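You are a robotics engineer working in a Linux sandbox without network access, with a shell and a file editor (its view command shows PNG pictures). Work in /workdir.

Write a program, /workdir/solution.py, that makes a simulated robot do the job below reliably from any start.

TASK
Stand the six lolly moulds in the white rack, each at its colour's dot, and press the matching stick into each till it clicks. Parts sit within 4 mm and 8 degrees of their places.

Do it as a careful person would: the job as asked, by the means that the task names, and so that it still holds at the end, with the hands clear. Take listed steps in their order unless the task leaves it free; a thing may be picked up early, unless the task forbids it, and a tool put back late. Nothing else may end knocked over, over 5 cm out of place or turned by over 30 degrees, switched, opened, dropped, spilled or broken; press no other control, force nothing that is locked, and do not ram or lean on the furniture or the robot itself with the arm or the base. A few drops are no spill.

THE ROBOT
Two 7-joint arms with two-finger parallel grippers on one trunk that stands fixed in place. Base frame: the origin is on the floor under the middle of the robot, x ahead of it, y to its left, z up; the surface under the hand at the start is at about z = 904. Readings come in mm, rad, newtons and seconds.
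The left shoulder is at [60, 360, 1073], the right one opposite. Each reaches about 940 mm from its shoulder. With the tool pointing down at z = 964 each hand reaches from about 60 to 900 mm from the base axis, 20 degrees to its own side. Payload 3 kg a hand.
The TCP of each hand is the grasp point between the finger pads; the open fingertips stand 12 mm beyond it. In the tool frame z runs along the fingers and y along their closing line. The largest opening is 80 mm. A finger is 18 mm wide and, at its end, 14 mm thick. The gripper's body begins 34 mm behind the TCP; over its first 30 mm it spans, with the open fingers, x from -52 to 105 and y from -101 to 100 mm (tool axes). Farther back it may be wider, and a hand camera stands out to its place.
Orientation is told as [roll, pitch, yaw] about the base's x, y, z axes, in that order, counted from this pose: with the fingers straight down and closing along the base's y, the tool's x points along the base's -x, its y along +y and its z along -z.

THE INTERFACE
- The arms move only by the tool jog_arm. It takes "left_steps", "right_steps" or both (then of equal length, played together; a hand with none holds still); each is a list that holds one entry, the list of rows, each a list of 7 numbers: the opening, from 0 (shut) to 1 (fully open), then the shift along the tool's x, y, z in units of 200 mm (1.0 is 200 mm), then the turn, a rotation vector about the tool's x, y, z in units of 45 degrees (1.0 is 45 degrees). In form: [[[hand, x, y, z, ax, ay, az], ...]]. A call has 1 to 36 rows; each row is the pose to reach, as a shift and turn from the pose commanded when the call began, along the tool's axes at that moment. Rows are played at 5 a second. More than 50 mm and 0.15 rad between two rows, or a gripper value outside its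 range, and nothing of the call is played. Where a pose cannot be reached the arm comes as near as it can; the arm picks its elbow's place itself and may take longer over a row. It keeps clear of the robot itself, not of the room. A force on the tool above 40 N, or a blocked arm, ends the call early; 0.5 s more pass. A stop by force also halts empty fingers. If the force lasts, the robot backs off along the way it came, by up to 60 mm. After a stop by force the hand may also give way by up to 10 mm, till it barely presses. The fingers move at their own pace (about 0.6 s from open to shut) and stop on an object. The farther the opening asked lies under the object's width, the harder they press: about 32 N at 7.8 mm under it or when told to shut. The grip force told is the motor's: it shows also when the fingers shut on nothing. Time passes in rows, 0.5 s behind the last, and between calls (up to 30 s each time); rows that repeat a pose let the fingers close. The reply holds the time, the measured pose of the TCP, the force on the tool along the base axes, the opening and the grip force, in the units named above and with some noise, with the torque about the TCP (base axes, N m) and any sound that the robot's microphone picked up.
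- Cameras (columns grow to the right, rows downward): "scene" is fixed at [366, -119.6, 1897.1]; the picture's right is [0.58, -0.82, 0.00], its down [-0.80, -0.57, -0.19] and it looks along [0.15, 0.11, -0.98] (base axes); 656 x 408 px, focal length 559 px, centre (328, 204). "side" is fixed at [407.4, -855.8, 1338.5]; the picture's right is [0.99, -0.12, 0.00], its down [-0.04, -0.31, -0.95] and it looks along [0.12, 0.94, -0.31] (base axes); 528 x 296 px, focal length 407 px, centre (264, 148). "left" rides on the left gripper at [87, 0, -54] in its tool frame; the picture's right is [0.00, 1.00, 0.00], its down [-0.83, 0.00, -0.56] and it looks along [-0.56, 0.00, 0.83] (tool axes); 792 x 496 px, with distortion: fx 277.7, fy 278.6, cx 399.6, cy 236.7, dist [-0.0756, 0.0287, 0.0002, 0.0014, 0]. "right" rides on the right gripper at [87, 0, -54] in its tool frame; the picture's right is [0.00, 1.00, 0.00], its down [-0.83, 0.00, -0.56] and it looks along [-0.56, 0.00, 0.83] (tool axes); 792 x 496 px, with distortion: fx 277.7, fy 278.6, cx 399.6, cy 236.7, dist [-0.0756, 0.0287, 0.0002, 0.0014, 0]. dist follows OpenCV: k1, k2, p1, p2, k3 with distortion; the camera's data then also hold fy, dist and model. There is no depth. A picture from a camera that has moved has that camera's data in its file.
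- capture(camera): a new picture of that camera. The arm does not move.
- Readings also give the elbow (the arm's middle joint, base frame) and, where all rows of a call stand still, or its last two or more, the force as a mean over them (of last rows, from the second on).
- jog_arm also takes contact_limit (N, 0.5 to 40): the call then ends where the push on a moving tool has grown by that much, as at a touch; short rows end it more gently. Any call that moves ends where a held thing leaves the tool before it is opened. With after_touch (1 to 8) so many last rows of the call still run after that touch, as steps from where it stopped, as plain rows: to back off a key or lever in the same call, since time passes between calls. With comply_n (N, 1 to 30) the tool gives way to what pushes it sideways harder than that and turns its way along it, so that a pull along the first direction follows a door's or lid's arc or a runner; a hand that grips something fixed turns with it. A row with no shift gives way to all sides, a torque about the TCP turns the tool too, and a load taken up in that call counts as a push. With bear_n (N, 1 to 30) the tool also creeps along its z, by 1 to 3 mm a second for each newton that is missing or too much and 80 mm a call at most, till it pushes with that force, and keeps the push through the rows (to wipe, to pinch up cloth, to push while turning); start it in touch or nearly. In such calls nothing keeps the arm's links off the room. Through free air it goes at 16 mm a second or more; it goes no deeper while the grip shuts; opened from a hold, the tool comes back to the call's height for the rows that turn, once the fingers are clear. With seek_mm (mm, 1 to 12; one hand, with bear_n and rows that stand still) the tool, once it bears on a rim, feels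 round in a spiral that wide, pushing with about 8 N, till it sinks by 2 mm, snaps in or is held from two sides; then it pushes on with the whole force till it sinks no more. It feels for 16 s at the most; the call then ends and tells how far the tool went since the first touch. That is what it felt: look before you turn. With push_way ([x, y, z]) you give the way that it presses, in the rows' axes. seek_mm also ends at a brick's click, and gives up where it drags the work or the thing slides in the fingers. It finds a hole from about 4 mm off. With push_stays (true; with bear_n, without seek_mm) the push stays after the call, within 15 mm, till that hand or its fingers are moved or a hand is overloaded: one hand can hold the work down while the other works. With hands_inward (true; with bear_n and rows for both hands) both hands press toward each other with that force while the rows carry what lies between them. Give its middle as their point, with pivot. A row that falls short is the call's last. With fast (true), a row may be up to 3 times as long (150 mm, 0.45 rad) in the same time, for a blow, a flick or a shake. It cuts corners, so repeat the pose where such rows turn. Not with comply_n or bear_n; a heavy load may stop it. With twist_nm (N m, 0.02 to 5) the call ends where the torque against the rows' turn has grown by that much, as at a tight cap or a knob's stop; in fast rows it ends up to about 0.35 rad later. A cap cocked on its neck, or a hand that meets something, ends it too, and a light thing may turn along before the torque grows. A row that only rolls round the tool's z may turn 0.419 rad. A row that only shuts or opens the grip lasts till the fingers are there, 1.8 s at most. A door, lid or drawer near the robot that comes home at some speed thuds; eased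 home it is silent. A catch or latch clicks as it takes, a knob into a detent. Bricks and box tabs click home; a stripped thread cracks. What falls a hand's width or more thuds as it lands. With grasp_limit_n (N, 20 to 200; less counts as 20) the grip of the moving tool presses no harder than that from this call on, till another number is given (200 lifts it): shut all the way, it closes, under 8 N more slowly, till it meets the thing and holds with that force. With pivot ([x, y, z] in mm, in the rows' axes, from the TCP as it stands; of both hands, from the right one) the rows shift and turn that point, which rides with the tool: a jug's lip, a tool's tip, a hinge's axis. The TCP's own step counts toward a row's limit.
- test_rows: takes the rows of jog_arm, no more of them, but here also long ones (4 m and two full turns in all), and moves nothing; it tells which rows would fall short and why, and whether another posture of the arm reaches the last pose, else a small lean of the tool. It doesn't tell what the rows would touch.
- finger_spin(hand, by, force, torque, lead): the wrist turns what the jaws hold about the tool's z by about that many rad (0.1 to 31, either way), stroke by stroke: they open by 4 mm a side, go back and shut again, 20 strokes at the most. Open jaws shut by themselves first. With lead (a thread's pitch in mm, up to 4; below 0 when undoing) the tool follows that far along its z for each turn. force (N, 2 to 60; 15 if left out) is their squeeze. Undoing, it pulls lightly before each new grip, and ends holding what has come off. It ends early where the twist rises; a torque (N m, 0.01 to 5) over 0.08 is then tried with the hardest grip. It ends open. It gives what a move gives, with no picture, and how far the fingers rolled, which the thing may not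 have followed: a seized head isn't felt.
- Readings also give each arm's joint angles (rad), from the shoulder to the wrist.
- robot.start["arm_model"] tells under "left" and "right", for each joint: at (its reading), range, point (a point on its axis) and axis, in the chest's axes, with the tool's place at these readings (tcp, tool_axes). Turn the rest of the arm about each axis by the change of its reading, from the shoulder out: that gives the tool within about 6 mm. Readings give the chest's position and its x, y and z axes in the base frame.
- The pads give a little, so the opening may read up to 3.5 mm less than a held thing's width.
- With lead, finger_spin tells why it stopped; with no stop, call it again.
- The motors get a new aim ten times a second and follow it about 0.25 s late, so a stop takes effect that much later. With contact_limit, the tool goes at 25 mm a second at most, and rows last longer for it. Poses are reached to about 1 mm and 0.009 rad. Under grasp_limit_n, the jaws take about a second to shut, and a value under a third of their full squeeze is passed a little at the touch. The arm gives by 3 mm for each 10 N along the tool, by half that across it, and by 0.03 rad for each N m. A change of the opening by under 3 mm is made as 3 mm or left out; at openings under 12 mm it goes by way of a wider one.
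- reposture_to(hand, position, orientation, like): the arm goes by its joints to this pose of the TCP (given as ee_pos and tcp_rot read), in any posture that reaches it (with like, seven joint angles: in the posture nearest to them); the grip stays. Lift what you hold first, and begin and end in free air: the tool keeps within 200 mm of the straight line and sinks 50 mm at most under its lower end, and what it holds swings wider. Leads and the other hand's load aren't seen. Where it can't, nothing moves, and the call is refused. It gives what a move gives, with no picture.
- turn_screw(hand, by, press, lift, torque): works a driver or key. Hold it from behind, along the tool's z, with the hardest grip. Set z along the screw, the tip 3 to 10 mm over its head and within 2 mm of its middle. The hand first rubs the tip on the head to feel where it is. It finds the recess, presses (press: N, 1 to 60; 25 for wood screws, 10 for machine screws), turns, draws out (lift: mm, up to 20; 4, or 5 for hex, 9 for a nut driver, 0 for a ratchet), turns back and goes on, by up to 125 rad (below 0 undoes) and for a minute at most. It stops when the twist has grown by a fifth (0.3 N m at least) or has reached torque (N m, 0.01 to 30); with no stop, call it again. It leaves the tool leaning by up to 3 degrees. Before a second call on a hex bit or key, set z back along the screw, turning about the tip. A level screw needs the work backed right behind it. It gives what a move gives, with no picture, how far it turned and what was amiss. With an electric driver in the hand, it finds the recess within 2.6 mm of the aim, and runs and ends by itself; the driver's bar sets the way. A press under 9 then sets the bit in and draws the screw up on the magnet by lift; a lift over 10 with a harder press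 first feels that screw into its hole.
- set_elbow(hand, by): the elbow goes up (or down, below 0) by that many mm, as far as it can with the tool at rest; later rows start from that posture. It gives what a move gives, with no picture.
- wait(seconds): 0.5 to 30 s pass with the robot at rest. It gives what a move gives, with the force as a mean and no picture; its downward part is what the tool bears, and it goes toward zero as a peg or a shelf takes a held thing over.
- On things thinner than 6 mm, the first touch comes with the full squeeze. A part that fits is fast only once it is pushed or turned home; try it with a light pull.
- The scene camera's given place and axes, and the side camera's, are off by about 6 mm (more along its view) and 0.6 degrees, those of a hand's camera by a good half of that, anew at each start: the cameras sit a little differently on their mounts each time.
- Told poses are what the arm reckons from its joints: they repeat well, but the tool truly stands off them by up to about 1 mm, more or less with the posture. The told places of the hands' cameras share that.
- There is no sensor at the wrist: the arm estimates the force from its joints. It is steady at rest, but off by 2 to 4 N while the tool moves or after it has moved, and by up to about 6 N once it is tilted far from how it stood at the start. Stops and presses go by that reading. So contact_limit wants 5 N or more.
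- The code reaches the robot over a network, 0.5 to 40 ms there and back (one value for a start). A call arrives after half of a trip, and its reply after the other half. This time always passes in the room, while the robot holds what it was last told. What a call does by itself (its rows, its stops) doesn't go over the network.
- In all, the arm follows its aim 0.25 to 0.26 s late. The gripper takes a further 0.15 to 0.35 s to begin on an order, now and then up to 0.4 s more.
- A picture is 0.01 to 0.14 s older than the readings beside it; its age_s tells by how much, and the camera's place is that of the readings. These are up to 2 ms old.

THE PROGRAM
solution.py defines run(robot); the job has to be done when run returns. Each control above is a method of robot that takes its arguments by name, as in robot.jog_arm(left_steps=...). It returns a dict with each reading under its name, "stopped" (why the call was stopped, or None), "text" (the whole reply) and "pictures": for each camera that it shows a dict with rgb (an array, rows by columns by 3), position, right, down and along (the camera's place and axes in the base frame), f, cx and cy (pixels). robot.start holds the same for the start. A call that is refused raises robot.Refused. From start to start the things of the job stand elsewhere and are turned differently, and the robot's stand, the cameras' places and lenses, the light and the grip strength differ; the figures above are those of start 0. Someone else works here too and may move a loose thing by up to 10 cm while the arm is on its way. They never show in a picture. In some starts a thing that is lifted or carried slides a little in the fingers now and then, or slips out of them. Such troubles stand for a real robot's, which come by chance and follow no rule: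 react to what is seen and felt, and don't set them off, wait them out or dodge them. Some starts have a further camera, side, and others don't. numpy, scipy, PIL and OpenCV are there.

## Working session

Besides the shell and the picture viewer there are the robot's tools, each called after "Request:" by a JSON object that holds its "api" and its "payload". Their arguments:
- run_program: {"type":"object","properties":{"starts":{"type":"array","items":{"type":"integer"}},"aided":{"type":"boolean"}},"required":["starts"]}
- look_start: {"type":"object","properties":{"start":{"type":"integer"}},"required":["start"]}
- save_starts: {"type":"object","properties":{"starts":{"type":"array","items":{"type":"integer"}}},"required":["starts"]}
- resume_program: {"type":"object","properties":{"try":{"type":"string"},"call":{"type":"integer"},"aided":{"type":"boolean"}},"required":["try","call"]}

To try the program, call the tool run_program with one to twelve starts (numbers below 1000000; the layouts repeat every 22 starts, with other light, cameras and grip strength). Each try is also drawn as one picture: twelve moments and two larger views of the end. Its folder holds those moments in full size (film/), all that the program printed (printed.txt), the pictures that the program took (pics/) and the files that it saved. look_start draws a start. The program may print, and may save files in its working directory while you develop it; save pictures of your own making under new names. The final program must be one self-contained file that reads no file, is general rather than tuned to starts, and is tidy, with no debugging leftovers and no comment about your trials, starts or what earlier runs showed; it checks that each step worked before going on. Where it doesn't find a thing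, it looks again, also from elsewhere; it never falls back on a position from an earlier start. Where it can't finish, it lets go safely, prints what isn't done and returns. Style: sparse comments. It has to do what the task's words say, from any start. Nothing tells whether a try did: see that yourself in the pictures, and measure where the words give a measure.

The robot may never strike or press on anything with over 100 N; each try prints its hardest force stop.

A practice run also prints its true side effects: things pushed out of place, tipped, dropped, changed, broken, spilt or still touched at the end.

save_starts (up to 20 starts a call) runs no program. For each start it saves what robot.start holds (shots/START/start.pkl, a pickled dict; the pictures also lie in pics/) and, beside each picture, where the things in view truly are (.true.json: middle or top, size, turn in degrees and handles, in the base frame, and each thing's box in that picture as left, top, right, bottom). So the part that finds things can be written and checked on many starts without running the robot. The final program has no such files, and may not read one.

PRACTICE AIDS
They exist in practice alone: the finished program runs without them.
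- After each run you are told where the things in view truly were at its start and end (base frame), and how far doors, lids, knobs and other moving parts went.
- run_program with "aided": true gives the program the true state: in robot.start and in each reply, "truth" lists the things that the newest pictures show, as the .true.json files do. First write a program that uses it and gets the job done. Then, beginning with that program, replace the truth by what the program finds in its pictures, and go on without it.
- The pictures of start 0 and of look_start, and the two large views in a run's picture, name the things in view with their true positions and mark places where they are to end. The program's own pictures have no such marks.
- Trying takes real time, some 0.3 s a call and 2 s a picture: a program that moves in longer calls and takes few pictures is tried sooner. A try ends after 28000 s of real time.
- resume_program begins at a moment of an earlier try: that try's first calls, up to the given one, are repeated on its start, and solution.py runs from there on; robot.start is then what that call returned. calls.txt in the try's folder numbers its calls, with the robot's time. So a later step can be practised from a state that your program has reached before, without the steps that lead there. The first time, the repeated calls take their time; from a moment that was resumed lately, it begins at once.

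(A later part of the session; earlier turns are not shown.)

```bash
cd /workdir && ls -la . src dev && cat dev/build.sh && cat src/a_core.py src/b_shapes.py
```

```text
.:
total 64
drwxr-xr-x  9 agent agent  4096 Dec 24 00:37 .
drwxr-xr-x 22 root  root   4096 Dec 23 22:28 ..
drwxr-xr-x  2 agent agent  4096 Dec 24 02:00 dev
drwxr-xr-x  2 agent agent  4096 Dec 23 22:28 pics
drwxr-xr-x 29 agent agent  4096 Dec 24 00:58 runs
drwxr-xr-x 28 agent agent  4096 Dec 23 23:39 shots
-rw-r--r--  1 agent agent 27480 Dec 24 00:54 solution.py
drwxr-xr-x  2 agent agent  4096 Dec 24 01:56 src
drwxr-xr-x  3 agent agent  4096 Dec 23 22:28 start0
drwxr-xr-x  2 agent agent  4096 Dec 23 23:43 v

dev:
total 228
drwxr-xr-x 2 agent agent  4096 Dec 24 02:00 .
drwxr-xr-x 9 agent agent  4096 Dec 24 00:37 ..
-rw-r--r-- 1 agent agent  2347 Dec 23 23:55 base0.py
-rwxr-xr-x 1 agent agent    57 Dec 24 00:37 build.sh
-rw-r--r-- 1 agent agent  2096 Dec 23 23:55 cal0.py
-rw-r--r-- 1 agent agent   661 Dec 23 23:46 crop.py
-rw-r--r-- 1 agent agent  1255 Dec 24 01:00 data.py
-rw-r--r-- 1 agent agent  1642 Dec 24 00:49 fake.py
-rw-r--r-- 1 agent agent  3196 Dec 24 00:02 geo.py
-rw-r--r-- 1 agent agent 56809 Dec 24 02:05 lib.py
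-rw-r--r-- 1 agent agent   685 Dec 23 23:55 mc.py
-rw-r--r-- 1 agent agent   298 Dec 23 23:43 mont.py
-rw-r--r-- 1 agent agent 45909 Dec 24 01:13 poses.pkl
-rw-r--r-- 1 agent agent  1793 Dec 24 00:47 t_arm.py
-rw-r--r-- 1 agent agent   884 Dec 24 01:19 t_bias.py
-rw-r--r-- 1 agent agent   808 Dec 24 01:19 t_bias2.py
-rw-r--r-- 1 agent agent  1358 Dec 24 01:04 t_cal.py
-rw-r--r-- 1 agent agent  1119 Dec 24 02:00 t_carve.py
-rw-r--r-- 1 agent agent  1004 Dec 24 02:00 t_carve2.py
-rw-r--r-- 1 agent agent  1452 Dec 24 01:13 t_col.py
-rw-r--r-- 1 agent agent  1347 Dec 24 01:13 t_col2.py
-rw-r--r-- 1 agent agent  2427 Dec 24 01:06 t_dims.py
-rw-r--r-- 1 agent agent  1667 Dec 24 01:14 t_find.py
-rw-r--r-- 1 agent agent   941 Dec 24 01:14 t_findall.sh
-rw-r--r-- 1 agent agent  1140 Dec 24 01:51 t_loc.py
-rw-r--r-- 1 agent agent   250 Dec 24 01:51 t_locall.sh
-rw-r--r-- 1 agent agent  1201 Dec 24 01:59 t_neigh.py
-rw-r--r-- 1 agent agent  1584 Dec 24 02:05 t_plan.py
-rw-r--r-- 1 agent agent  1275 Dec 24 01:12 t_show.py
-rw-r--r-- 1 agent agent   861 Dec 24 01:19 t_show2.py
-rw-r--r-- 1 agent agent  1349 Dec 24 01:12 t_truth.py
-rw-r--r-- 1 agent agent  2619 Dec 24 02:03 t_why.py
-rw-r--r-- 1 agent agent  1588 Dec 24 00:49 x_survey.py

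src:
total 76
drwxr-xr-x 2 agent agent  4096 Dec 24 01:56 .
drwxr-xr-x 9 agent agent  4096 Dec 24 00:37 ..
-rw-r--r-- 1 agent agent  2580 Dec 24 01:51 a_core.py
-rw-r--r-- 1 agent agent 10791 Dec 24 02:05 b_shapes.py
-rw-r--r-- 1 agent agent 13830 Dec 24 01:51 c_view.py
-rw-r--r-- 1 agent agent  9877 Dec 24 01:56 c_wparts.py
-rw-r--r-- 1 agent agent  5078 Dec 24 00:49 d_arm.py
-rw-r--r-- 1 agent agent  6885 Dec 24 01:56 e_motion.py
-rw-r--r-- 1 agent agent  7768 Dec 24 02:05 f_plan.py
#!/bin/bash
cd /workdir; cat src/[a-y]_*.py > dev/lib.py
"""Stand six lolly moulds in their rack and press the matching stick into each."""
import collections
import functools
import itertools

import cv2
import numpy as np
from scipy import ndimage
from scipy.optimize import linear_sum_assignment
from scipy.spatial.transform import Rotation

HANDS = ('left', 'right')
COLOURS = ('red', 'orange', 'yellow', 'green', 'blue', 'purple')
EX, EY, EZ = np.eye(3)
TOOL_DOWN = np.diag([-1.0, 1.0, -1.0])
HALF_TURN = np.diag([-1.0, -1.0, 1.0, 1.0])


# ---------------------------------------------------------------- poses (4 x 4, mm)

def norm(v):
    return np.linalg.norm(v, axis=-1)


def unit(v):
    v = np.asarray(v, float)
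    return v / np.maximum(norm(v), 1e-9)[..., None]


def turn(rotvec):
    rotvec = np.asarray(rotvec, float)
    return Rotation.from_rotvec(rotvec.reshape(-1, 3)).as_matrix().reshape(rotvec.shape[:-1] + (3, 3))


def rotvec(R):
    return Rotation.from_matrix(R.reshape(-1, 3, 3)).as_rotvec().reshape(R.shape[:-2] + (3,))


def pose(p=(0, 0, 0), R=np.eye(3)):
    p, R = np.asarray(p, float), np.asarray(R, float)
    T = np.zeros(np.broadcast_shapes(p.shape[:-1], R.shape[:-2]) + (4, 4))
    T[..., :3, :3], T[..., :3, 3], T[..., 3, 3] = R, p, 1
    return T


def inv(T):
    R = np.swapaxes(T[..., :3, :3], -1, -2)
    return pose(-(R @ T[..., :3, 3:])[..., 0], R)


def apply(T, points):
    return np.asarray(points, float) @ np.swapaxes(T[..., :3, :3], -1, -2) + (
        T[..., None, :3, 3] if np.ndim(points) > 1 else T[..., :3, 3])


def shifted(T, offset):
    return pose(T[..., :3, 3] + offset, T[..., :3, :3])


def raised(T, height):
    return shifted(T, np.multiply.outer(height, EZ))


def small(x):
    return pose(x[..., :3], turn(x[..., 3:]))


def apart(A, B):
    """Distance (mm) and angle (rad) between poses."""
    D = inv(A) @ B
    return norm(D[..., :3, 3]), norm(rotvec(D[..., :3, :3]))


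def blend(A, B, s):
    """Poses at the fractions s of the straight way from A to B."""
    s = np.asarray(s, float)[..., None]
    w = rotvec(B[..., :3, :3] @ np.swapaxes(A[..., :3, :3], -1, -2))
    return pose(A[..., :3, 3] * (1 - s) + B[..., :3, 3] * s, turn(w * s) @ A[..., :3, :3])


def frame(z, x):
    """Axes with the given z and with x as near as possible to the given one."""
    z = unit(z)
    y = unit(np.cross(z, x))
    return np.stack([np.cross(y, z), y, np.broadcast_to(z, y.shape)], -1)


def about(axis, degrees):
    return turn(np.radians(degrees)[..., None] * np.asarray(axis, float))


def grid(*axes):
    return np.stack(np.meshgrid(*axes, indexing='ij'), -1)


# ---------------------------------------------------------------- shapes

class Solids:
    """Boxes with rounded edges; their poses may have leading axes for many cases at once."""

    def __init__(self, T, half, radius):
        self.T, self.half, self.radius = T, half, radius

    def __add__(self, other):
        cases = np.broadcast_shapes(self.T.shape[:-3], other.T.shape[:-3])
        return Solids(np.concatenate([np.broadcast_to(s.T, cases + s.T.shape[-3:]) for s in (self, other)], -3),
                      np.vstack([self.half, other.half]), np.r_[self.radius, other.radius])

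    def at(self, T):
        return Solids(T[..., None, :, :] @ self.T, self.half, self.radius)

    def grown(self, margin):
        return Solids(self.T, self.half, self.radius + margin)

    def bounds(self):
        reach = (np.abs(self.T[..., :3, :3]) * self.half[:, None]).sum(-1) + self.radius[:, None]
        return self.T[..., :3, 3] - reach, self.T[..., :3, 3] + reach

    def clearance(self, fixed, limit):
        """For each case a lower bound of the gap to the fixed solids, up to `limit`."""
        cases = self.T.shape[:-3]
        T = self.T.reshape((-1,) + self.T.shape[-3:])
        low, high = (b.reshape(-1, len(self.half), 3) for b in self.bounds())
        result = np.full(len(T), float(limit))
        for k, (start, end) in enumerate(zip(*fixed.bounds())):
            near = True
            for axis in (2, 0, 1):
                near = near & (low[..., axis] < end[axis] + limit) & (high[..., axis] > start[axis] - limit)
            case, box = np.nonzero(near)
            if len(case):
                gaps = box_gaps(inv(fixed.T[k]) @ T[case, box], fixed.half[k], self.half[box])
                np.minimum.at(result, case, gaps - fixed.radius[k] - self.radius[box])
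        return result.reshape(cases)

    def hide(self, eye, points):
        """Which points lie behind one of the solids, seen from the eye."""
        T, size = inv(self.T), self.half + 0.7 * self.radius[:, None]
        start, hidden = apply(T, eye).T, [np.zeros(0, bool)]
        for first in range(0, len(points), 1000):
            way = (points[first:first + 1000] - eye) @ T[:, :3, :3].transpose(1, 2, 0) + 1e-9
            middle, spread = -start[:, None] / way, size.T[:, None] / np.abs(way)
            enter, leave = (middle - spread).max(0), (middle + spread).min(0)
            hidden.append(((enter < leave) & (enter < 1) & (leave > 0)).any(1))
        return np.concatenate(hidden)

    def distance(self, points):
        out = np.abs(apply(inv(self.T), points)) - self.half[:, None]
        return (norm(np.maximum(out, 0)) + np.minimum(out.max(-1), 0) - self.radius[:, None]).min(0)


def boxes(*rows):
    """Solids from rows of x0, x1, y0, y1, z0, z1 and, if rounded, the radius."""
    rows = np.array([(*row, 0)[:7] for row in rows], float).reshape(-1, 7)
    low, high, radius = rows[:, 0:6:2], rows[:, 1:6:2], rows[:, 6]
    return Solids(pose((low + high) / 2), np.maximum((high - low) / 2 - radius[:, None], 0), radius)


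def box_gaps(T, a, b):
    """Separation of boxes b, at the poses T, from the box a at the origin."""
    R, t = T[:, :3, :3], T[:, :3, 3]
    A = np.abs(R)
    faces = np.stack([np.abs(t) - a - (A * b[:, None]).sum(2),
                      np.abs((t[:, :, None] * R).sum(1)) - b - a @ A])
    gap = np.where(faces.max(-1) > 0, norm(np.maximum(faces, 0)), faces.max(-1)).max(0)
    i, j = [1, 2, 0], [2, 0, 1]
    edges = (np.abs(t[:, j, None] * R[:, i] - t[:, i, None] * R[:, j])
             - a[i, None] * A[:, j] - a[j, None] * A[:, i]
             - b[:, None, i] * A[:, :, j] - b[:, None, j] * A[:, :, i])
    edges = np.where(A < 0.999, edges / np.sqrt(np.maximum(1 - A * A, 1e-6)), -np.inf)
    return np.maximum(gap, edges.max((1, 2)))


def prism(z0, z1, lower, upper, radius):
    """Corners of an upright piece whose ends are rounded rectangles of these sizes."""
    angles = np.radians(np.arange(4)[:, None] * 90 + np.linspace(0.01, 89.99, 4)).ravel()
    ring = np.c_[np.cos(angles), np.sin(angles)]
    return np.vstack([np.c_[np.sign(ring) * (np.array(size) / 2 - radius) + ring * radius, np.full(16, z)]
                      for z, size in ((z0, lower), (z1, upper))])


def yawed(x, y, degrees):
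    return pose((x, y, 0), about(EZ, degrees))


# The rack's frame: origin under its middle, y along the row of slots, x away from the dots.
PITCH, RACK_TOP, DOT_X, SEAT = 54.0, 52.0, -23.0, 7.0
SLOT_Y = (np.arange(6) - 2.5) * PITCH
RACK = boxes((-36, 36, -168, 168, 0, 12), (-34, 22, -168, 168, 0, RACK_TOP))
PLATE = [prism(RACK_TOP - 3, RACK_TOP, (56, 57), (56, 57), 0) + (-6, y, 0) for y in np.linspace(-139.5, 139.5, 6)]
DOTS = [prism(RACK_TOP, RACK_TOP + 0.1, (15, 15), (15, 15), 7.5) + (DOT_X, y, 0) for y in SLOT_Y]

# The kitchen's frame: origin on the counter under the middle of the board, axes as the rack's.
COUNTER_HEIGHT, BOARD_THICKNESS = 904.0, 10.0
RACK_ON_BOARD = pose((4, 0, BOARD_THICKNESS))
SURFACES = (boxes((-380, 400, -1200, 1200, -60, 0), (-140, 140, -185, 185, 0, BOARD_THICKNESS),
                  (-130, -102, -160, 160, 0, 14))
            + boxes((-110, 110, -85, 85, 0, 18)).at(yawed(-40, -335, -6)))
HOLDERS = boxes((-133, -99, -168, 168, 10, 64), (95, 131, -168, 168, 10, 30))
NEIGHBOURS = boxes(
    (-91, 177, 241, 409, -50, 198, 40),                                         # toaster
    (-120, -88, 303, 349, 141, 167, 5), (-103, -88, 282, 309, 23, 50, 4),       # its lever and knob
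    (-75, 115, 460, 685, -40, 220, 40),                                         # kettle
    (85, 205, -460, -338, -50, 160, 42), (137, 153, -345, -288, 28, 137, 7),    # jug and handle
    (-150, -40, -560, -450, -30, 100, 30),                                      # mug
    (231, 293, -27, 35, 0, 80, 25),                                             # timer
    (186, 328, -234, -92, -10, 134, 70),                                        # teapot
    (210, 246, -110, -32, 40, 146, 14), (255, 300, -290, -220, 25, 128, 12),    # its spout and handle
    (244, 330, -410, -290, 0, 210),                                             # packet
    (305, 400, -1200, 1200, 0, 900),                                            # wall
    (21, 400, -22, 1200, 522, 1200),                                            # cupboard
    (159, 400, -1200, -71, 500, 530), (235, 400, -400, -100, 330, 500))         # shelf

# In the tool's frame; a finger's y counts from its pad.
FINGER = boxes((-9, 9, 0, 15, -8, 12), (-10, 10, 0, 21, -19, -6), (-10.5, 10.5, 0, 27, -34, -17))
PAD = prism(-5.4, 8.6, (18, 8), (18, 8), 0) + (0.8, 4.8, 0)
HAND = boxes((-21, 21, -102, 102, -108, -33, 6))
PALM = HAND + boxes((-52, -20, -17, 17, -80, -43, 2), (72, 108, -14, 14, -81, -46, 3), (20, 86, -6, 6, -100, -66),
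                    (-45, 45, -45, 45, -215, -105, 28), (-30, 30, -92, 92, -162, -113, 18),
                    (-12, 12, -108, 108, -132, -100, 10))


def fingers(gap):
    side = np.multiply.outer(np.asarray(gap, float) / 2, EY)
    return FINGER.at(pose(side)) + FINGER.at(pose(-side, about(EZ, 180)))


def gripper(gap):
    return fingers(gap) + PALM


SPARE = 12.0
Holds = collections.namedtuple('Holds', 'poses widths margins costs')


def twins(poses):
    """Tool poses in a part's frame, and the same for the part turned by half a turn."""
    return np.stack([poses, HALF_TURN @ poses])


class Shape:
    """A kind of part. Its z runs from the closed end or the blade to the mouth or the handle; x is the wide way."""

    def __init__(self, name, height, pieces, solids, rests, slabs):
        self.name, self.height, self.pieces, self.solids = name, height, pieces, solids
        self.corners = np.vstack(pieces)
        self.rests = np.array([about(axis, -tilt) for axis, tilt in rests])
        points = np.random.default_rng(0).uniform((-34, -26, -58), (34, 26, 58), (6000, 3))
        distance = solids.distance(points)
        self.core, self.shell = points[distance < 0][:70], points[(distance > 5) & (distance < 10)][:90]
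        self.holds = Holds(*map(np.concatenate, zip(*(self.holds_on(*slab) for slab in slabs))))

    def holds_on(self, slab, closing, points, margin, cost):
        """The holds at these points that pinch the slab and keep `margin` off the rest of the part."""
        ways = about(closing, np.arange(0, 360, 15)) @ np.roll(closing, 1)
        poses = pose(grid(*points).reshape(-1, 1, 3), frame(ways, np.cross(closing, ways))).reshape(-1, 4, 4)
        pad = apply(poses, grid(np.linspace(-8, 8, 17), [0], np.linspace(-5, 11, 17)).reshape(-1, 3))
        covered = (slab.distance(pad.reshape(-1, 3)) < 0).reshape(len(poses), -1).mean(1)
        width = 2 * abs(slab.half[0] @ closing)
        free = gripper(width + 2 * margin).at(poses).clearance(self.solids, 9) > margin - 0.2
        good = np.flatnonzero(free & (covered > 0.15))
        return poses[good], np.full(len(good), width), np.full(len(good), margin), cost + 2 * (1 - covered[good]) ** 2

    def lying(self, rests, step):
        return (about(EZ, np.arange(0, 360, step))[:, None] @ self.rests[rests]).reshape(-1, 3, 3)


TUBE, TUBE_LEVELS = boxes((-19.5, 19.5, -11.5, 11.5, -40, 40)), (30, 21, 5, -12, -28)
MOULD = Shape(
    'mould', SEAT + 40, [prism(-39.8, 39.7, (32.8, 17), (38.7, 22.7), 3)],
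    boxes((-17.5, 17.5, -9.5, 9.5, -40, -13, 2), (-18.5, 18.5, -10.5, 10.5, -17, 17, 2),
          (-19.5, 19.5, -11.5, 11.5, 13, 40, 2)),
    rests=((EX, 88), (EX, 0), (EY, 88), (EX, 180)),
    slabs=((TUBE, EY, ([0], [0], TUBE_LEVELS), 3, 0), (TUBE, EY, ([-12, 12], [0], TUBE_LEVELS), 3, 0.5),
           (TUBE, EX, ([0], [-8.5, 0, 8.5], TUBE_LEVELS), 3, 0.3)))

HANDLE, CAP = boxes((-9, 9, -6, 6, 7, 45)), boxes((-22, 22, -14, 14, 3.4, 7.3))
BLADE, PLUG = boxes((-5.3, 5.3, -1.5, 1.5, -47, -3)), boxes((-15.2, 15.2, -7.8, 7.8, -3.8, 4, 1))
HANDLE_END = [(40 + 7 * np.sin(a), 4 + 14 * np.cos(a)) for a in np.radians([0, 30, 60, 90])]
CAP_BORDER = ([-12, 0, 12], [20.5, 21.5], [5.35]), ([28], [-6, 0, 6], [5.35]), ([-24.5, 24.5], [14, 18], [5.35])
STICK = Shape(
    'stick', SEAT + 77,
    [prism(-46.8, -3, (10.6, 3), (10.6, 3), 1), prism(-3.8, 4, (30.4, 15.6), (30.4, 15.6), 2),
     prism(3.5, 7.3, (43.8, 27.8), (43.8, 27.8), 5),
     np.vstack([prism(6, z, (18, 12), (width, 12), 2) for z, width in HANDLE_END])],
    BLADE + PLUG + CAP + boxes((-9, 9, -6, 6, 4, 47, 3)),
    rests=((EX, 102), (EX, 0), (EY, 111)),
    slabs=((HANDLE, EY, ([0], [0], [23, 28, 36]), 3, 0), (HANDLE, EY, ([-5, 5], [0], [23, 28]), 3, 0.3),
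           (HANDLE, EX, ([0], [-7, -4, 0, 4, 7], [22, 27, 34]), 3, 0.3),
           (BLADE, EX, ([0], [-3, 3], [-22, -36]), 3, 1), (BLADE, EY, ([0], [0], [-22, -38]), 3, 0.8),
           *((CAP, closing, points, 0.5, 1.5) for closing in (EZ, -EZ) for points in CAP_BORDER)))
```

```bash
cd /workdir && cat src/c_view.py
```

```text
# ---------------------------------------------------------------- pictures

CAMERA_MOUNT = pose((86.6, 0, -54.1), frame((-0.5615, 0, 0.8275), EY))
MOUNT_SPREAD = np.array([2.3, 2.3, 4, 0.004, 0.004, 0.004])
# Where each colour lies in hue (degrees) and saturation (percent); gloss pales a colour and shade deepens it.
TINT_AREAS = (((-14, 34), (6, 34), (12, 75), (7, 120), (-14, 120)),
              ((9, 35), (22, 35), (25, 50), (29.5, 68), (33, 120), (8, 120), (13, 75)),
              ((44, 30), (68, 30), (68, 120), (33, 120), (39, 68), (41.5, 50)),
              ((85, 34), (145, 34), (145, 120), (85, 120)),
              ((196, 32), (236, 32), (236, 120), (196, 120)),
              ((247, 26), (309, 26), (309, 120), (247, 120)))
TINT_TABLES = [cv2.GaussianBlur(cv2.fillPoly(np.zeros((121, 720), np.float32),
                                             [np.int32((np.array(area) + (30, 0)) * (2, 1))], 1), (0, 0), 2.5, None, 4)
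               for area in TINT_AREAS]


class Mount:
    """What has been measured of a camera: its offset from the told place, and its white."""

    def __init__(self):
        self.offset, self.white = np.eye(4), np.ones(3)


class View:
    """A picture with its camera, and the parts of the robot that may hide things in it."""

    def __init__(self, name, picture, mount, robot, gap=0.0):
        self.name, self.rgb, self.mount, self.gap = name, np.asarray(picture['rgb']), mount, gap
        self.told = pose(picture['position'], frame(picture['along'], picture['right']))
        self.focal = np.array([picture['f'], picture.get('fy', picture['f'])])
        self.centre = np.array([picture['cx'], picture['cy']])
        self.dist = np.asarray(picture.get('dist', np.zeros(5)), float)
        self.size = np.array(self.rgb.shape[1::-1])
        self.tool = self.told @ inv(CAMERA_MOUNT)
        self.robot = robot + (fingers(gap) + HAND).at(self.tool) if name in HANDS else robot

    @property
    def pose(self):
        return self.told @ self.mount.offset

    def local(self, points):
        T = self.pose
        return (np.asarray(points, float) - T[:3, 3]) @ T[:3, :3]

    def project(self, points):
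        local = self.local(points)
        depth = np.maximum(local[..., 2], 1e-3)
        x, y = local[..., 0] / depth, local[..., 1] / depth
        k1, k2, p1, p2, k3 = self.dist
        r = np.minimum(x * x + y * y, 5.0)
        g = 1 + r * (k1 + r * (k2 + r * k3))
        return np.stack([x * g + 2 * p1 * x * y + p2 * (r + 2 * x * x),
                         y * g + 2 * p2 * x * y + p1 * (r + 2 * y * y)], -1) * self.focal + self.centre

    def inside(self, pixels, border=0):
        return ((pixels >= border) & (pixels <= self.size - 1 - border)).all(-1)

    def shows(self, points, solids):
        return self.inside(self.project(points), 4) & ~(self.robot + solids).hide(self.pose[:3, 3], points)

    def hsv(self, rgb=None):
        rgb = cv2.GaussianBlur(self.rgb.astype(np.float32), (0, 0), 0.7) if rgb is None else rgb
        return np.moveaxis(cv2.cvtColor((rgb / self.mount.white).astype(np.float32), cv2.COLOR_RGB2HSV), -1, 0)

    def tints(self):
        """For each of the six colours, how surely each pixel has it."""
        hue, saturation, value = self.hsv()
        column, line, lit = (hue + 30) % 360 * 2, saturation * 100, np.clip((value - 6) / 16, 0, 1)
        return [cv2.remap(table, column, line, cv2.INTER_LINEAR) * lit for table in TINT_TABLES]


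def sample(image, pixels):
    flat = np.asarray(pixels, np.float32).reshape(-1, 2)
    padded = np.pad(flat, ((0, -len(flat) % 512), (0, 0))).reshape(-1, 512, 2)
    values = cv2.remap(image, padded, None, cv2.INTER_LINEAR)
    return values.reshape((-1,) + image.shape[2:])[:len(flat)].reshape(pixels.shape[:-1] + image.shape[2:])


def outline(view, pieces, T, spacing=5.0):
    """Points on the silhouette of a thing made of convex pieces, and its outward normals in the picture."""
    hulls = []
    for piece in pieces:
        corners = apply(T, piece)
        local = view.local(corners)
        if local[:, 2].min() > 15:
            flat = (local[:, :2] / local[:, 2:] * view.focal).astype(np.float32)
            order = cv2.convexHull(flat, returnPoints=False)[:, 0]
            order = np.r_[order, order[0]]
            sides = np.diff(flat[order], axis=0)
            hulls.append((corners[order], flat[order], unit(sides[:, ::-1] * (1, -1)), norm(sides)))
    points, normals = [np.zeros((0, 3))], [np.zeros((0, 2))]
    for k, (corners, flat, outward, lengths) in enumerate(hulls):
        along = np.r_[0, np.cumsum(lengths)]
        marks = np.arange(spacing / 2, along[-1], max(spacing, along[-1] / 150))
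        side = np.searchsorted(along, marks) - 1
        share = ((marks - along[side]) / lengths[side])[:, None]
        beside = flat[side] + share * (flat[side + 1] - flat[side]) + 2 * outward[side]
        free = np.ones(len(side), bool)
        for _, other, other_outward, _ in hulls[:k] + hulls[k + 1:]:
            free &= (beside @ other_outward.T > (other[:-1] * other_outward).sum(1)).any(1)
        points.append((corners[side] + share * (corners[side + 1] - corners[side]))[free])
        normals.append(outward[side][free])
    return np.vstack(points), np.vstack(normals)


def find_edges(view, pixels, normals, belongs, reach):
    """How far out (px) along each normal the map `belongs` falls off, and how clearly."""
    def line(image, steps):
        return sample(image, pixels[:, None] + steps[..., None] * normals[:, None]).astype(np.float32)

    steps = np.arange(-np.ceil(reach) - 3, np.ceil(reach) + 4)
    fall = ndimage.correlate1d(line(belongs, steps), [0.2, 0.4, 0.4, 0, -0.4, -0.4, -0.2], axis=1)[:, 3:-3]
    best = (fall * (1 - 0.5 * np.abs(steps[3:-3]) / reach)).argmax(1)
    rough = steps[3:-3][best]
    colours = line(view.rgb, rough[:, None] + np.arange(-2.75, 3, 0.5))
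    change = colours[:, :2].mean(1) - colours[:, -2:].mean(1)
    share = ((colours - colours[:, -2:].mean(1)[:, None]) @ change[..., None])[..., 0] / (norm(change) ** 2 + 1)[:, None]
    offsets = rough - 3 + np.clip((share - 0.15) / 0.7, 0, 1).sum(1) / 2
    clear = np.clip(fall[np.arange(len(best)), best] * 2.5 - 0.4, 0, 1)
    return offsets, clear * view.inside(pixels + offsets[:, None] * normals, 3)


class Edges:
    """The edges found in a picture near the expected outline of a thing."""

    def __init__(self, view, points, normals, belongs, reach):
        self.view, self.points = view, points
        pixels = view.project(points)
        self.offsets, self.weights = find_edges(view, pixels, normals, belongs, reach)
        self.slopes = ((view.project(points[:, None] + 0.01 * np.eye(3)) - pixels[:, None]) * normals[:, None]).sum(-1) * 100

    def by_motion(self, T):
        """How the outline shifts when the thing makes a small motion with the frame T."""
        slopes = self.slopes @ T[:3, :3]
        return np.c_[slopes, np.cross(apply(inv(T), self.points), slopes)]


def robust_step(rows, offsets, weights, x, spread, scale):
    """The step that explains most offsets, for unknowns now at x and expected within `spread` of zero."""
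    step = np.zeros(len(x))
    for width in (4, 2, 1, 1):
        w = weights / (1 + ((offsets - rows @ step) / (scale * width)) ** 2) ** 2 / (2 * scale) ** 2
        step = np.linalg.solve(rows.T @ (rows * w[:, None]) + np.diag(spread ** -2.0),
                               rows.T @ (w * offsets) - x / spread ** 2)
    return step


Fit = collections.namedtuple('Fit', 'T agreement seen')


def refine(edges_at, T, spread, axes, reaches):
    """The pose near T that suits the edges best, the share of the outline that they confirm, and its length."""
    x, best = np.zeros(6), Fit(T, 0.0, 0)
    for reach in reaches:
        found = edges_at(best.T, reach)
        if not found:
            return Fit(T, 0.0, 0)
        rows = np.vstack([e.by_motion(axes @ pose(x[:3])) for e in found])
        offsets, weights = np.concatenate([e.offsets for e in found]), np.concatenate([e.weights for e in found])
        step = robust_step(rows, offsets, weights, x, np.array(spread, float), 0.6 + reach / 4)
        x += step
        confirmed = weights * np.exp(-((offsets - rows @ step) / 1.6) ** 2)
        best = Fit(axes @ small(x) @ inv(axes) @ T, confirmed.sum() / (len(weights) + 8), len(weights))
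    return best


# ---------------------------------------------------------------- the rack

def dot_candidates(view, height):
    """Round coloured spots on white in the plane at this height."""
    step = 1.5
    points = grid(np.arange(250, 1000, step), np.arange(-600, 600, step), [height])[:, :, 0]
    flat = sample(view.rgb, view.project(points)).astype(np.float32)
    white = np.log(flat.min(-1) + 12)
    tint = np.log(flat.max(-1) + 12) - white
    radius = norm(grid(*[np.arange(-8, 9) * step] * 2))
    disc, ring = (radius < 5.5), (radius > 8.5) & (radius < 10.6)
    mean = lambda image, k: cv2.filter2D(image, -1, (k / k.sum()).astype(np.float32))
    spread = np.sqrt(np.maximum(mean(white ** 2, ring) - mean(white, ring) ** 2, 0))
    score = np.minimum(mean(tint, disc) - mean(tint, ring), mean(white, ring) - mean(white, disc)) - spread
    score[mean(tint, ring) > 0.55] = 0
    peaks = (score == ndimage.maximum_filter(score, 9)) & (score > 0.12)
    order = np.argsort(-score[peaks])[:40]
    return points[peaks][order]


def find_rack(views):
    """Rough pose of the rack's foot, from the row of dots in any of the pictures."""
    best, best_score = None, 0
    for view in views:
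        spots = dot_candidates(view, COUNTER_HEIGHT + BOARD_THICKNESS + RACK_TOP)
        for a, b in itertools.combinations(spots, 2):
            if abs(norm(b - a) - PITCH) > 5:
                continue
            for first in range(5):
                row = a + np.outer(np.arange(6) - first, b - a)
                gaps = norm(row[:, None] - spots)
                seen = gaps.min(1) < 7
                score = seen.sum() - gaps.min(1)[seen].mean() / 10 + 0.5 * (view.name in HANDS)
                if seen.all() and score > best_score:
                    best, best_score = (view, spots[gaps.argmin(1)]), score
    if best is None:
        return None
    view, row = best
    across = unit(np.cross(row[-1] - row[0], EZ))
    bars = (row[1:] + row[:-1]) / 2
    sides = [sample(view.rgb, view.project(bars + s * 28 * across)).min(-1).mean() for s in (1, -1)]
    across *= 1 if sides[0] > sides[1] else -1
    return pose(row.mean(0) - DOT_X * across - RACK_TOP * EZ, frame(EZ, across))


def rack_edges(view, rack, solids, reach):
    _, saturation, value = view.hsv()
    found = []
    for pieces, belongs in ((DOTS, np.minimum(saturation * 2.5, 1)),
                            (PLATE, np.clip(1 - saturation * 3, 0, 1) * np.minimum(value / 110, 1))):
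        points, normals = outline(view, pieces, rack, 3 if pieces is DOTS else 8)
        shown = view.shows(points, solids)
        if shown.any():
            scale = view.focal[0] / np.median(norm(view.local(points[shown])))
            found.append(Edges(view, points[shown], normals[shown], belongs, max(3, reach * scale)))
    return found


def pad_edges(view, reach):
    pieces = [PAD * (1, side, 1) + side * view.gap / 2 * EY for side in (1, -1)]
    points, normals = outline(view, pieces, view.tool, 4)
    outer = np.abs(apply(inv(view.tool), points)[:, 1]) > view.gap / 2 + 4
    dark = -np.log(view.rgb.max(-1).astype(np.float32) + 10)
    return Edges(view, points[outer], normals[outer], dark, max(3, 2.7 * reach))


def calibrate(views, rack, solids):
    """Fit the rack's pose together with the cameras' offsets on their mounts."""
    mounts = list({view.name: view.mount for view in views}.items())
    spread = np.r_[30, 30, 1, 0.001, 0.001, 0.1,
                   np.concatenate([MOUNT_SPREAD * (1 if name in HANDS else 2) for name, _ in mounts])]
    x = np.zeros(len(spread))
    for reach in (12, 12, 8, 5, 3, 2, 1, 1):
        rows, found = [], []
        for view in views:
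            column = 6 + 6 * [name for name, _ in mounts].index(view.name)
            on_rack = rack_edges(view, rack @ small(x[:6]), solids, reach)
            for edges in on_rack + ([pad_edges(view, reach)] if view.name in HANDS else []):
                block = np.zeros((len(edges.points), len(x)))
                block[:, :6] = edges.by_motion(rack) * (edges in on_rack)
                block[:, column:column + 6] = -edges.by_motion(view.pose)
                rows.append(block)
                found.append(edges)
        x += robust_step(np.vstack(rows), np.concatenate([e.offsets for e in found]),
                         np.concatenate([e.weights for e in found]), x, spread, 0.4 + reach / 4)
        for (_, mount), offset in zip(mounts, x[6:].reshape(-1, 6)):
            mount.offset = small(offset)
    return rack @ small(x[:6])


def balance_white(views, rack, solids):
    points = apply(rack, grid([-28, -20], SLOT_Y[1:] - PITCH / 2, [RACK_TOP + 0.5]).reshape(-1, 3))
    for mount in {view.mount for view in views}:
        whites = np.vstack([sample(view.rgb, view.project(points))[view.shows(points, solids)]
                            for view in views if view.mount is mount])
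        if len(whites):
            mount.white = np.median(whites, 0) / np.median(whites, 0).mean()


def read_dots(views, rack, solids):
    """For each colour the slot whose dot has it."""
    dots, votes = apply(rack, grid([DOT_X], SLOT_Y, [RACK_TOP + 0.5]).reshape(-1, 3)), np.zeros((6, 6))
    for view in views:
        votes += np.stack([sample(tint, view.project(dots)) for tint in view.tints]) * view.shows(dots, solids)
    colours, slots = linear_sum_assignment(-votes)
    return slots if (votes[colours, slots] > 0.5).sum() >= 5 else None
```

```bash
cd /workdir && cat src/c_wparts.py
```

```text
# ---------------------------------------------------------------- the parts

VOXEL = 4.0
FREE, LEVEL = (30, 30, 30, 0.5, 0.5, 0.5), (5, 5, 0.3, 0.005, 0.005, 0.2)


def colour_clouds(views, solids, points):
    """For each colour, the points that have it in nearly all pictures which show them."""
    labels = np.full((len(views), len(points)), -1, np.int8)
    for view, row in zip(views, labels):
        tints = np.stack([cv2.dilate(tint, np.ones((2, 2))) for tint in view.tints])
        pixels = view.project(points)
        seen = view.inside(pixels)
        column, line = np.round(pixels[seen]).astype(int).T
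        row[seen] = np.where(tints.max(0) > 0.5, tints.argmax(0), 6)[line, column]
    hits = np.stack([(labels == colour).sum(0) for colour in range(6)])
    some = np.flatnonzero(hits.max(0) >= 2)
    some = some[solids.distance(points[some]) > 1]
    labels, points = labels[:, some], points[some]
    for view, row in zip(views, labels):
        row[~view.shows(points, solids)] = -1
    clouds = []
    for colour in range(6):
        hit = (labels == colour).sum(0)
        miss = (labels == 6).sum(0) + 0.3 * ((labels >= 0) & (labels < 6) & (labels != colour)).sum(0)
        evidence = hit / (hit + 2 * miss + 0.7)
        clouds.append((points[(evidence > 0.5) & (hit >= 2)], evidence[(evidence > 0.5) & (hit >= 2)]))
    return clouds


def heaps(points, evidence):
    """The connected heaps among grid points, strongest first."""
    if not len(points):
        return []
    cells = np.round((points - points.min(0)) / VOXEL).astype(int)
    filled = np.zeros(cells.max(0) + 1, bool)
    filled[tuple(cells.T)] = True
    label = ndimage.label(filled, np.ones((3, 3, 3)))[0][tuple(cells.T)]
    mass = np.bincount(label, evidence - 0.45)
    return [(points[label == k], evidence[label == k]) for k in np.argsort(-mass)[:4] if mass[k] > 10]


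def guesses(shape, points, evidence):
    """Unlike poses in which the shape fills the heap and leaves little of it around."""
    weights = (evidence - 0.45) ** 2
    middle = np.average(points, 0, weights)
    corner = np.round((middle - points[0]) / VOXEL) * VOXEL + points[0] - 30 * VOXEL
    cells = np.round((points - corner) / VOXEL).astype(int)
    within = ((cells >= 0) & (cells <= 60)).all(1)
    volume = np.zeros((61, 61, 61), np.float32)
    volume[tuple(cells[within].T)] = evidence[within] ** 2
    strides, shifts = np.array([61 * 61, 61, 1]), grid(*[np.arange(-3, 4)] * 3).reshape(-1, 3)
    shifts = shifts[norm(shifts) < 3.5]
    long = np.linalg.eigh(np.cov(points.T, aweights=weights))[1][:, 2]
    ways = unit(np.random.default_rng(0).normal(size=(260, 3)))
    ways = np.vstack([ways[np.abs(ways @ long) > 0.8], long, -long])
    leaning = (frame(ways, (0.6, 0.8, 0.01))[:, None] @ about(EZ, np.arange(0, 180, 22.5))).reshape(-1, 3, 3)
    for R in (leaning, shape.lying(slice(None), 10)):
        score = 0
        for probes, sign in ((shape.core, 1), (shape.shell, -1)):
            cells = np.round((probes - shape.core.mean(0)) @ R.transpose(0, 2, 1) / VOXEL).astype(int) + 30
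            score = score + sign * volume.ravel()[(cells @ strides)[..., None] + shifts @ strides].mean(1)
        poses = pose(corner + (30 + shifts[score.argmax(1)]) * VOXEL - R @ shape.core.mean(0), R)
        score = score.max(1)
        for _ in range(3):
            best = poses[score.argmax()]
            score[(R[:, :, 2] @ best[:3, 2] > 0.85) & (np.abs(R[:, :, 0] @ best[:3, 0]) > 0.8)] = -9
            yield best


def best_of(fits):
    return max(fits, key=lambda fit: fit.agreement, default=Fit(None, 0.0, 0))


class Part:
    def __init__(self, shape, colour):
        self.shape, self.colour, self.name = shape, colour, '%s %s' % (COLOURS[colour], shape.name)
        self.T, self.clicked, self.tries = None, False, 0

    def solids(self):
        return boxes() if self.T is None else self.shape.solids.at(self.T)


class Scene:
    """What is known of the counter and the things on it."""

    def __init__(self, rack):
        self.rack, self.kitchen, self.slots = rack, rack @ inv(RACK_ON_BOARD), None
        self.parts = [Part(shape, colour) for shape in (MOULD, STICK) for colour in range(6)]

    def partner(self, part):
        return self.parts[self.parts.index(part) - 6]

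    def surfaces(self):
        return SURFACES.at(self.kitchen)

    def things(self, without=None):
        return sum((part.solids() for part in self.parts if part is not without), (NEIGHBOURS + HOLDERS).at(self.kitchen))

    def obstacles(self, without=None):
        return self.things(without) + RACK.at(self.rack)

    def goal(self, part):
        return self.rack @ pose((0, SLOT_Y[self.slots[part.colour]], part.shape.height), about(EZ, 90))

    def in_place(self, part):
        if part.T is None:
            return False
        distance, angle = apart(self.goal(part), np.stack([part.T, part.T @ HALF_TURN]))
        return distance[0] < 4 and angle.min() < np.radians(8)

    def done(self, part):
        return self.in_place(part) and (part.shape is MOULD or part.clicked)

    def study_rack(self, views):
        """Measure the cameras on the rack, and read its dots."""
        self.rack = calibrate(views, self.rack, self.things())
        self.kitchen = self.rack @ inv(RACK_ON_BOARD)
        balance_white(views, self.rack, self.things())
        self.slots = read_dots(views, self.rack, self.things())

    def follow_rack(self, views, start=None, reaches=(5, 3, 1.5, 1)):
        """Update the rack's pose, and that of the parts in it; false if it is not where it should show."""
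        start, solids = self.rack if start is None else start, self.things()
        fit = refine(lambda T, reach: [edges for view in views for edges in rack_edges(view, T, solids, reach)],
                     start, (reaches[0], reaches[0], 0.01, 1e-4, 1e-4, reaches[0] / 200), start, reaches)
        if fit.agreement > 0.4 and fit.seen > 40:
            for part in filter(self.in_place, self.parts):
                part.T = fit.T @ inv(self.rack) @ part.T
            self.rack = fit.T
        return fit.agreement > 0.25 or fit.seen < 80

    def fit(self, part, T, views, spread=FREE, axes=None, reaches=(6, 4, 2, 2)):
        solids, alike = self.obstacles(part), self.partner(part).solids()

        def edges_at(now, reach):
            found = []
            for view in views:
                points, normals = outline(view, part.shape.pieces, now, 4)
                eye = view.pose[:3, 3]
                shown = view.shows(points, solids) & ~alike.hide(eye, 2 * points - eye)
                if shown.sum() >= 6:
                    pixels = max(3, reach * view.focal[0] / norm(now[:3, 3] - eye))
                    found.append(Edges(view, points[shown], normals[shown], view.tints[part.colour], pixels))
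            return found

        return refine(edges_at, T, spread, pose(T[:3, 3]) if axes is None else axes, reaches)

    def settled(self, part, fit, views):
        """The fit, bettered by letting the part rest as it would on a level surface, if the pictures agree."""
        ups = np.vstack([part.shape.rests[:, 2], part.shape.rests[:, 2] * (-1, -1, 1)]) @ fit.T[:3, :3].T
        up = ups[ups[:, 2].argmax()]
        if up[2] < np.cos(np.radians(12)):
            return fit
        T = pose(fit.T[:3, 3], turn(np.cross(up, EZ)) @ fit.T[:3, :3])
        gap = self.surfaces().distance(apply(T, part.shape.corners)).min()
        lands = gap < (3.5 if T[2, 2] > 0.9 else 10)
        resting = self.fit(part, raised(T, -gap * lands), views, LEVEL[:2] + (0.3 if lands else 3,) + LEVEL[3:])
        return resting if resting.agreement > fit.agreement - (0.12 if gap < -1.5 else 0.04) else fit

    def plausible(self, part, fit):
        if fit.agreement < 0.4 or fit.seen < 30:
            return False
        corners, partner = apply(fit.T, part.shape.corners), self.partner(part)
        sunk = -NEIGHBOURS.at(self.kitchen).distance(apply(fit.T, part.shape.core)).min()
        borne = (self.surfaces() + self.obstacles(part)).distance(corners).min() < 8
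        return borne and sunk < 10 and (partner.T is None or norm(partner.T[:3, 3] - fit.T[:3, 3]) > 18)

    def search(self, part, heap, views):
        best = best_of(self.fit(part, T, views, reaches=(9, 7, 4, 2)) for T in guesses(part.shape, *heap))
        if best.agreement < 0.25:
            return best
        turns = np.array([np.eye(3), about(EX, 180), about(EZ, 45), about(EZ, 90), about(EZ, 135)])
        return self.settled(part, best_of(self.fit(part, T, views) for T in best.T @ pose(R=turns)), views)

    def locate(self, views):
        """Confirm the parts whose poses are known, and search for the others."""
        self.confirm(views, 0.45)
        if all(part.T is not None for part in self.parts):
            return
        points = grid(np.arange(-380, 300, VOXEL), np.arange(-440, 440, VOXEL), np.arange(3, 145, VOXEL))
        clouds = colour_clouds(views, self.obstacles(), points.reshape(-1, 3) + self.kitchen[:3, 3])
        for least in (0.55, 0.4):
            for part in self.parts:
                if part.T is None:
                    points, evidence = clouds[part.colour]
                    free = (self.obstacles() + self.partner(part).solids().grown(4)).distance(points) > 1
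                    fits = (self.search(part, heap, views) for heap in heaps(points[free], evidence[free]))
                    best = best_of(fit for fit in fits if self.plausible(part, fit))
                    part.T = best.T if best.agreement > least else None
        self.confirm(views, 0.35)

    def confirm(self, views, least):
        for part in self.parts:
            if part.T is not None:
                fit = self.settled(part, self.fit(part, part.T, views, (8, 8, 8, 0.2, 0.2, 0.2)), views)
                part.T = fit.T if fit.agreement > least else None
```

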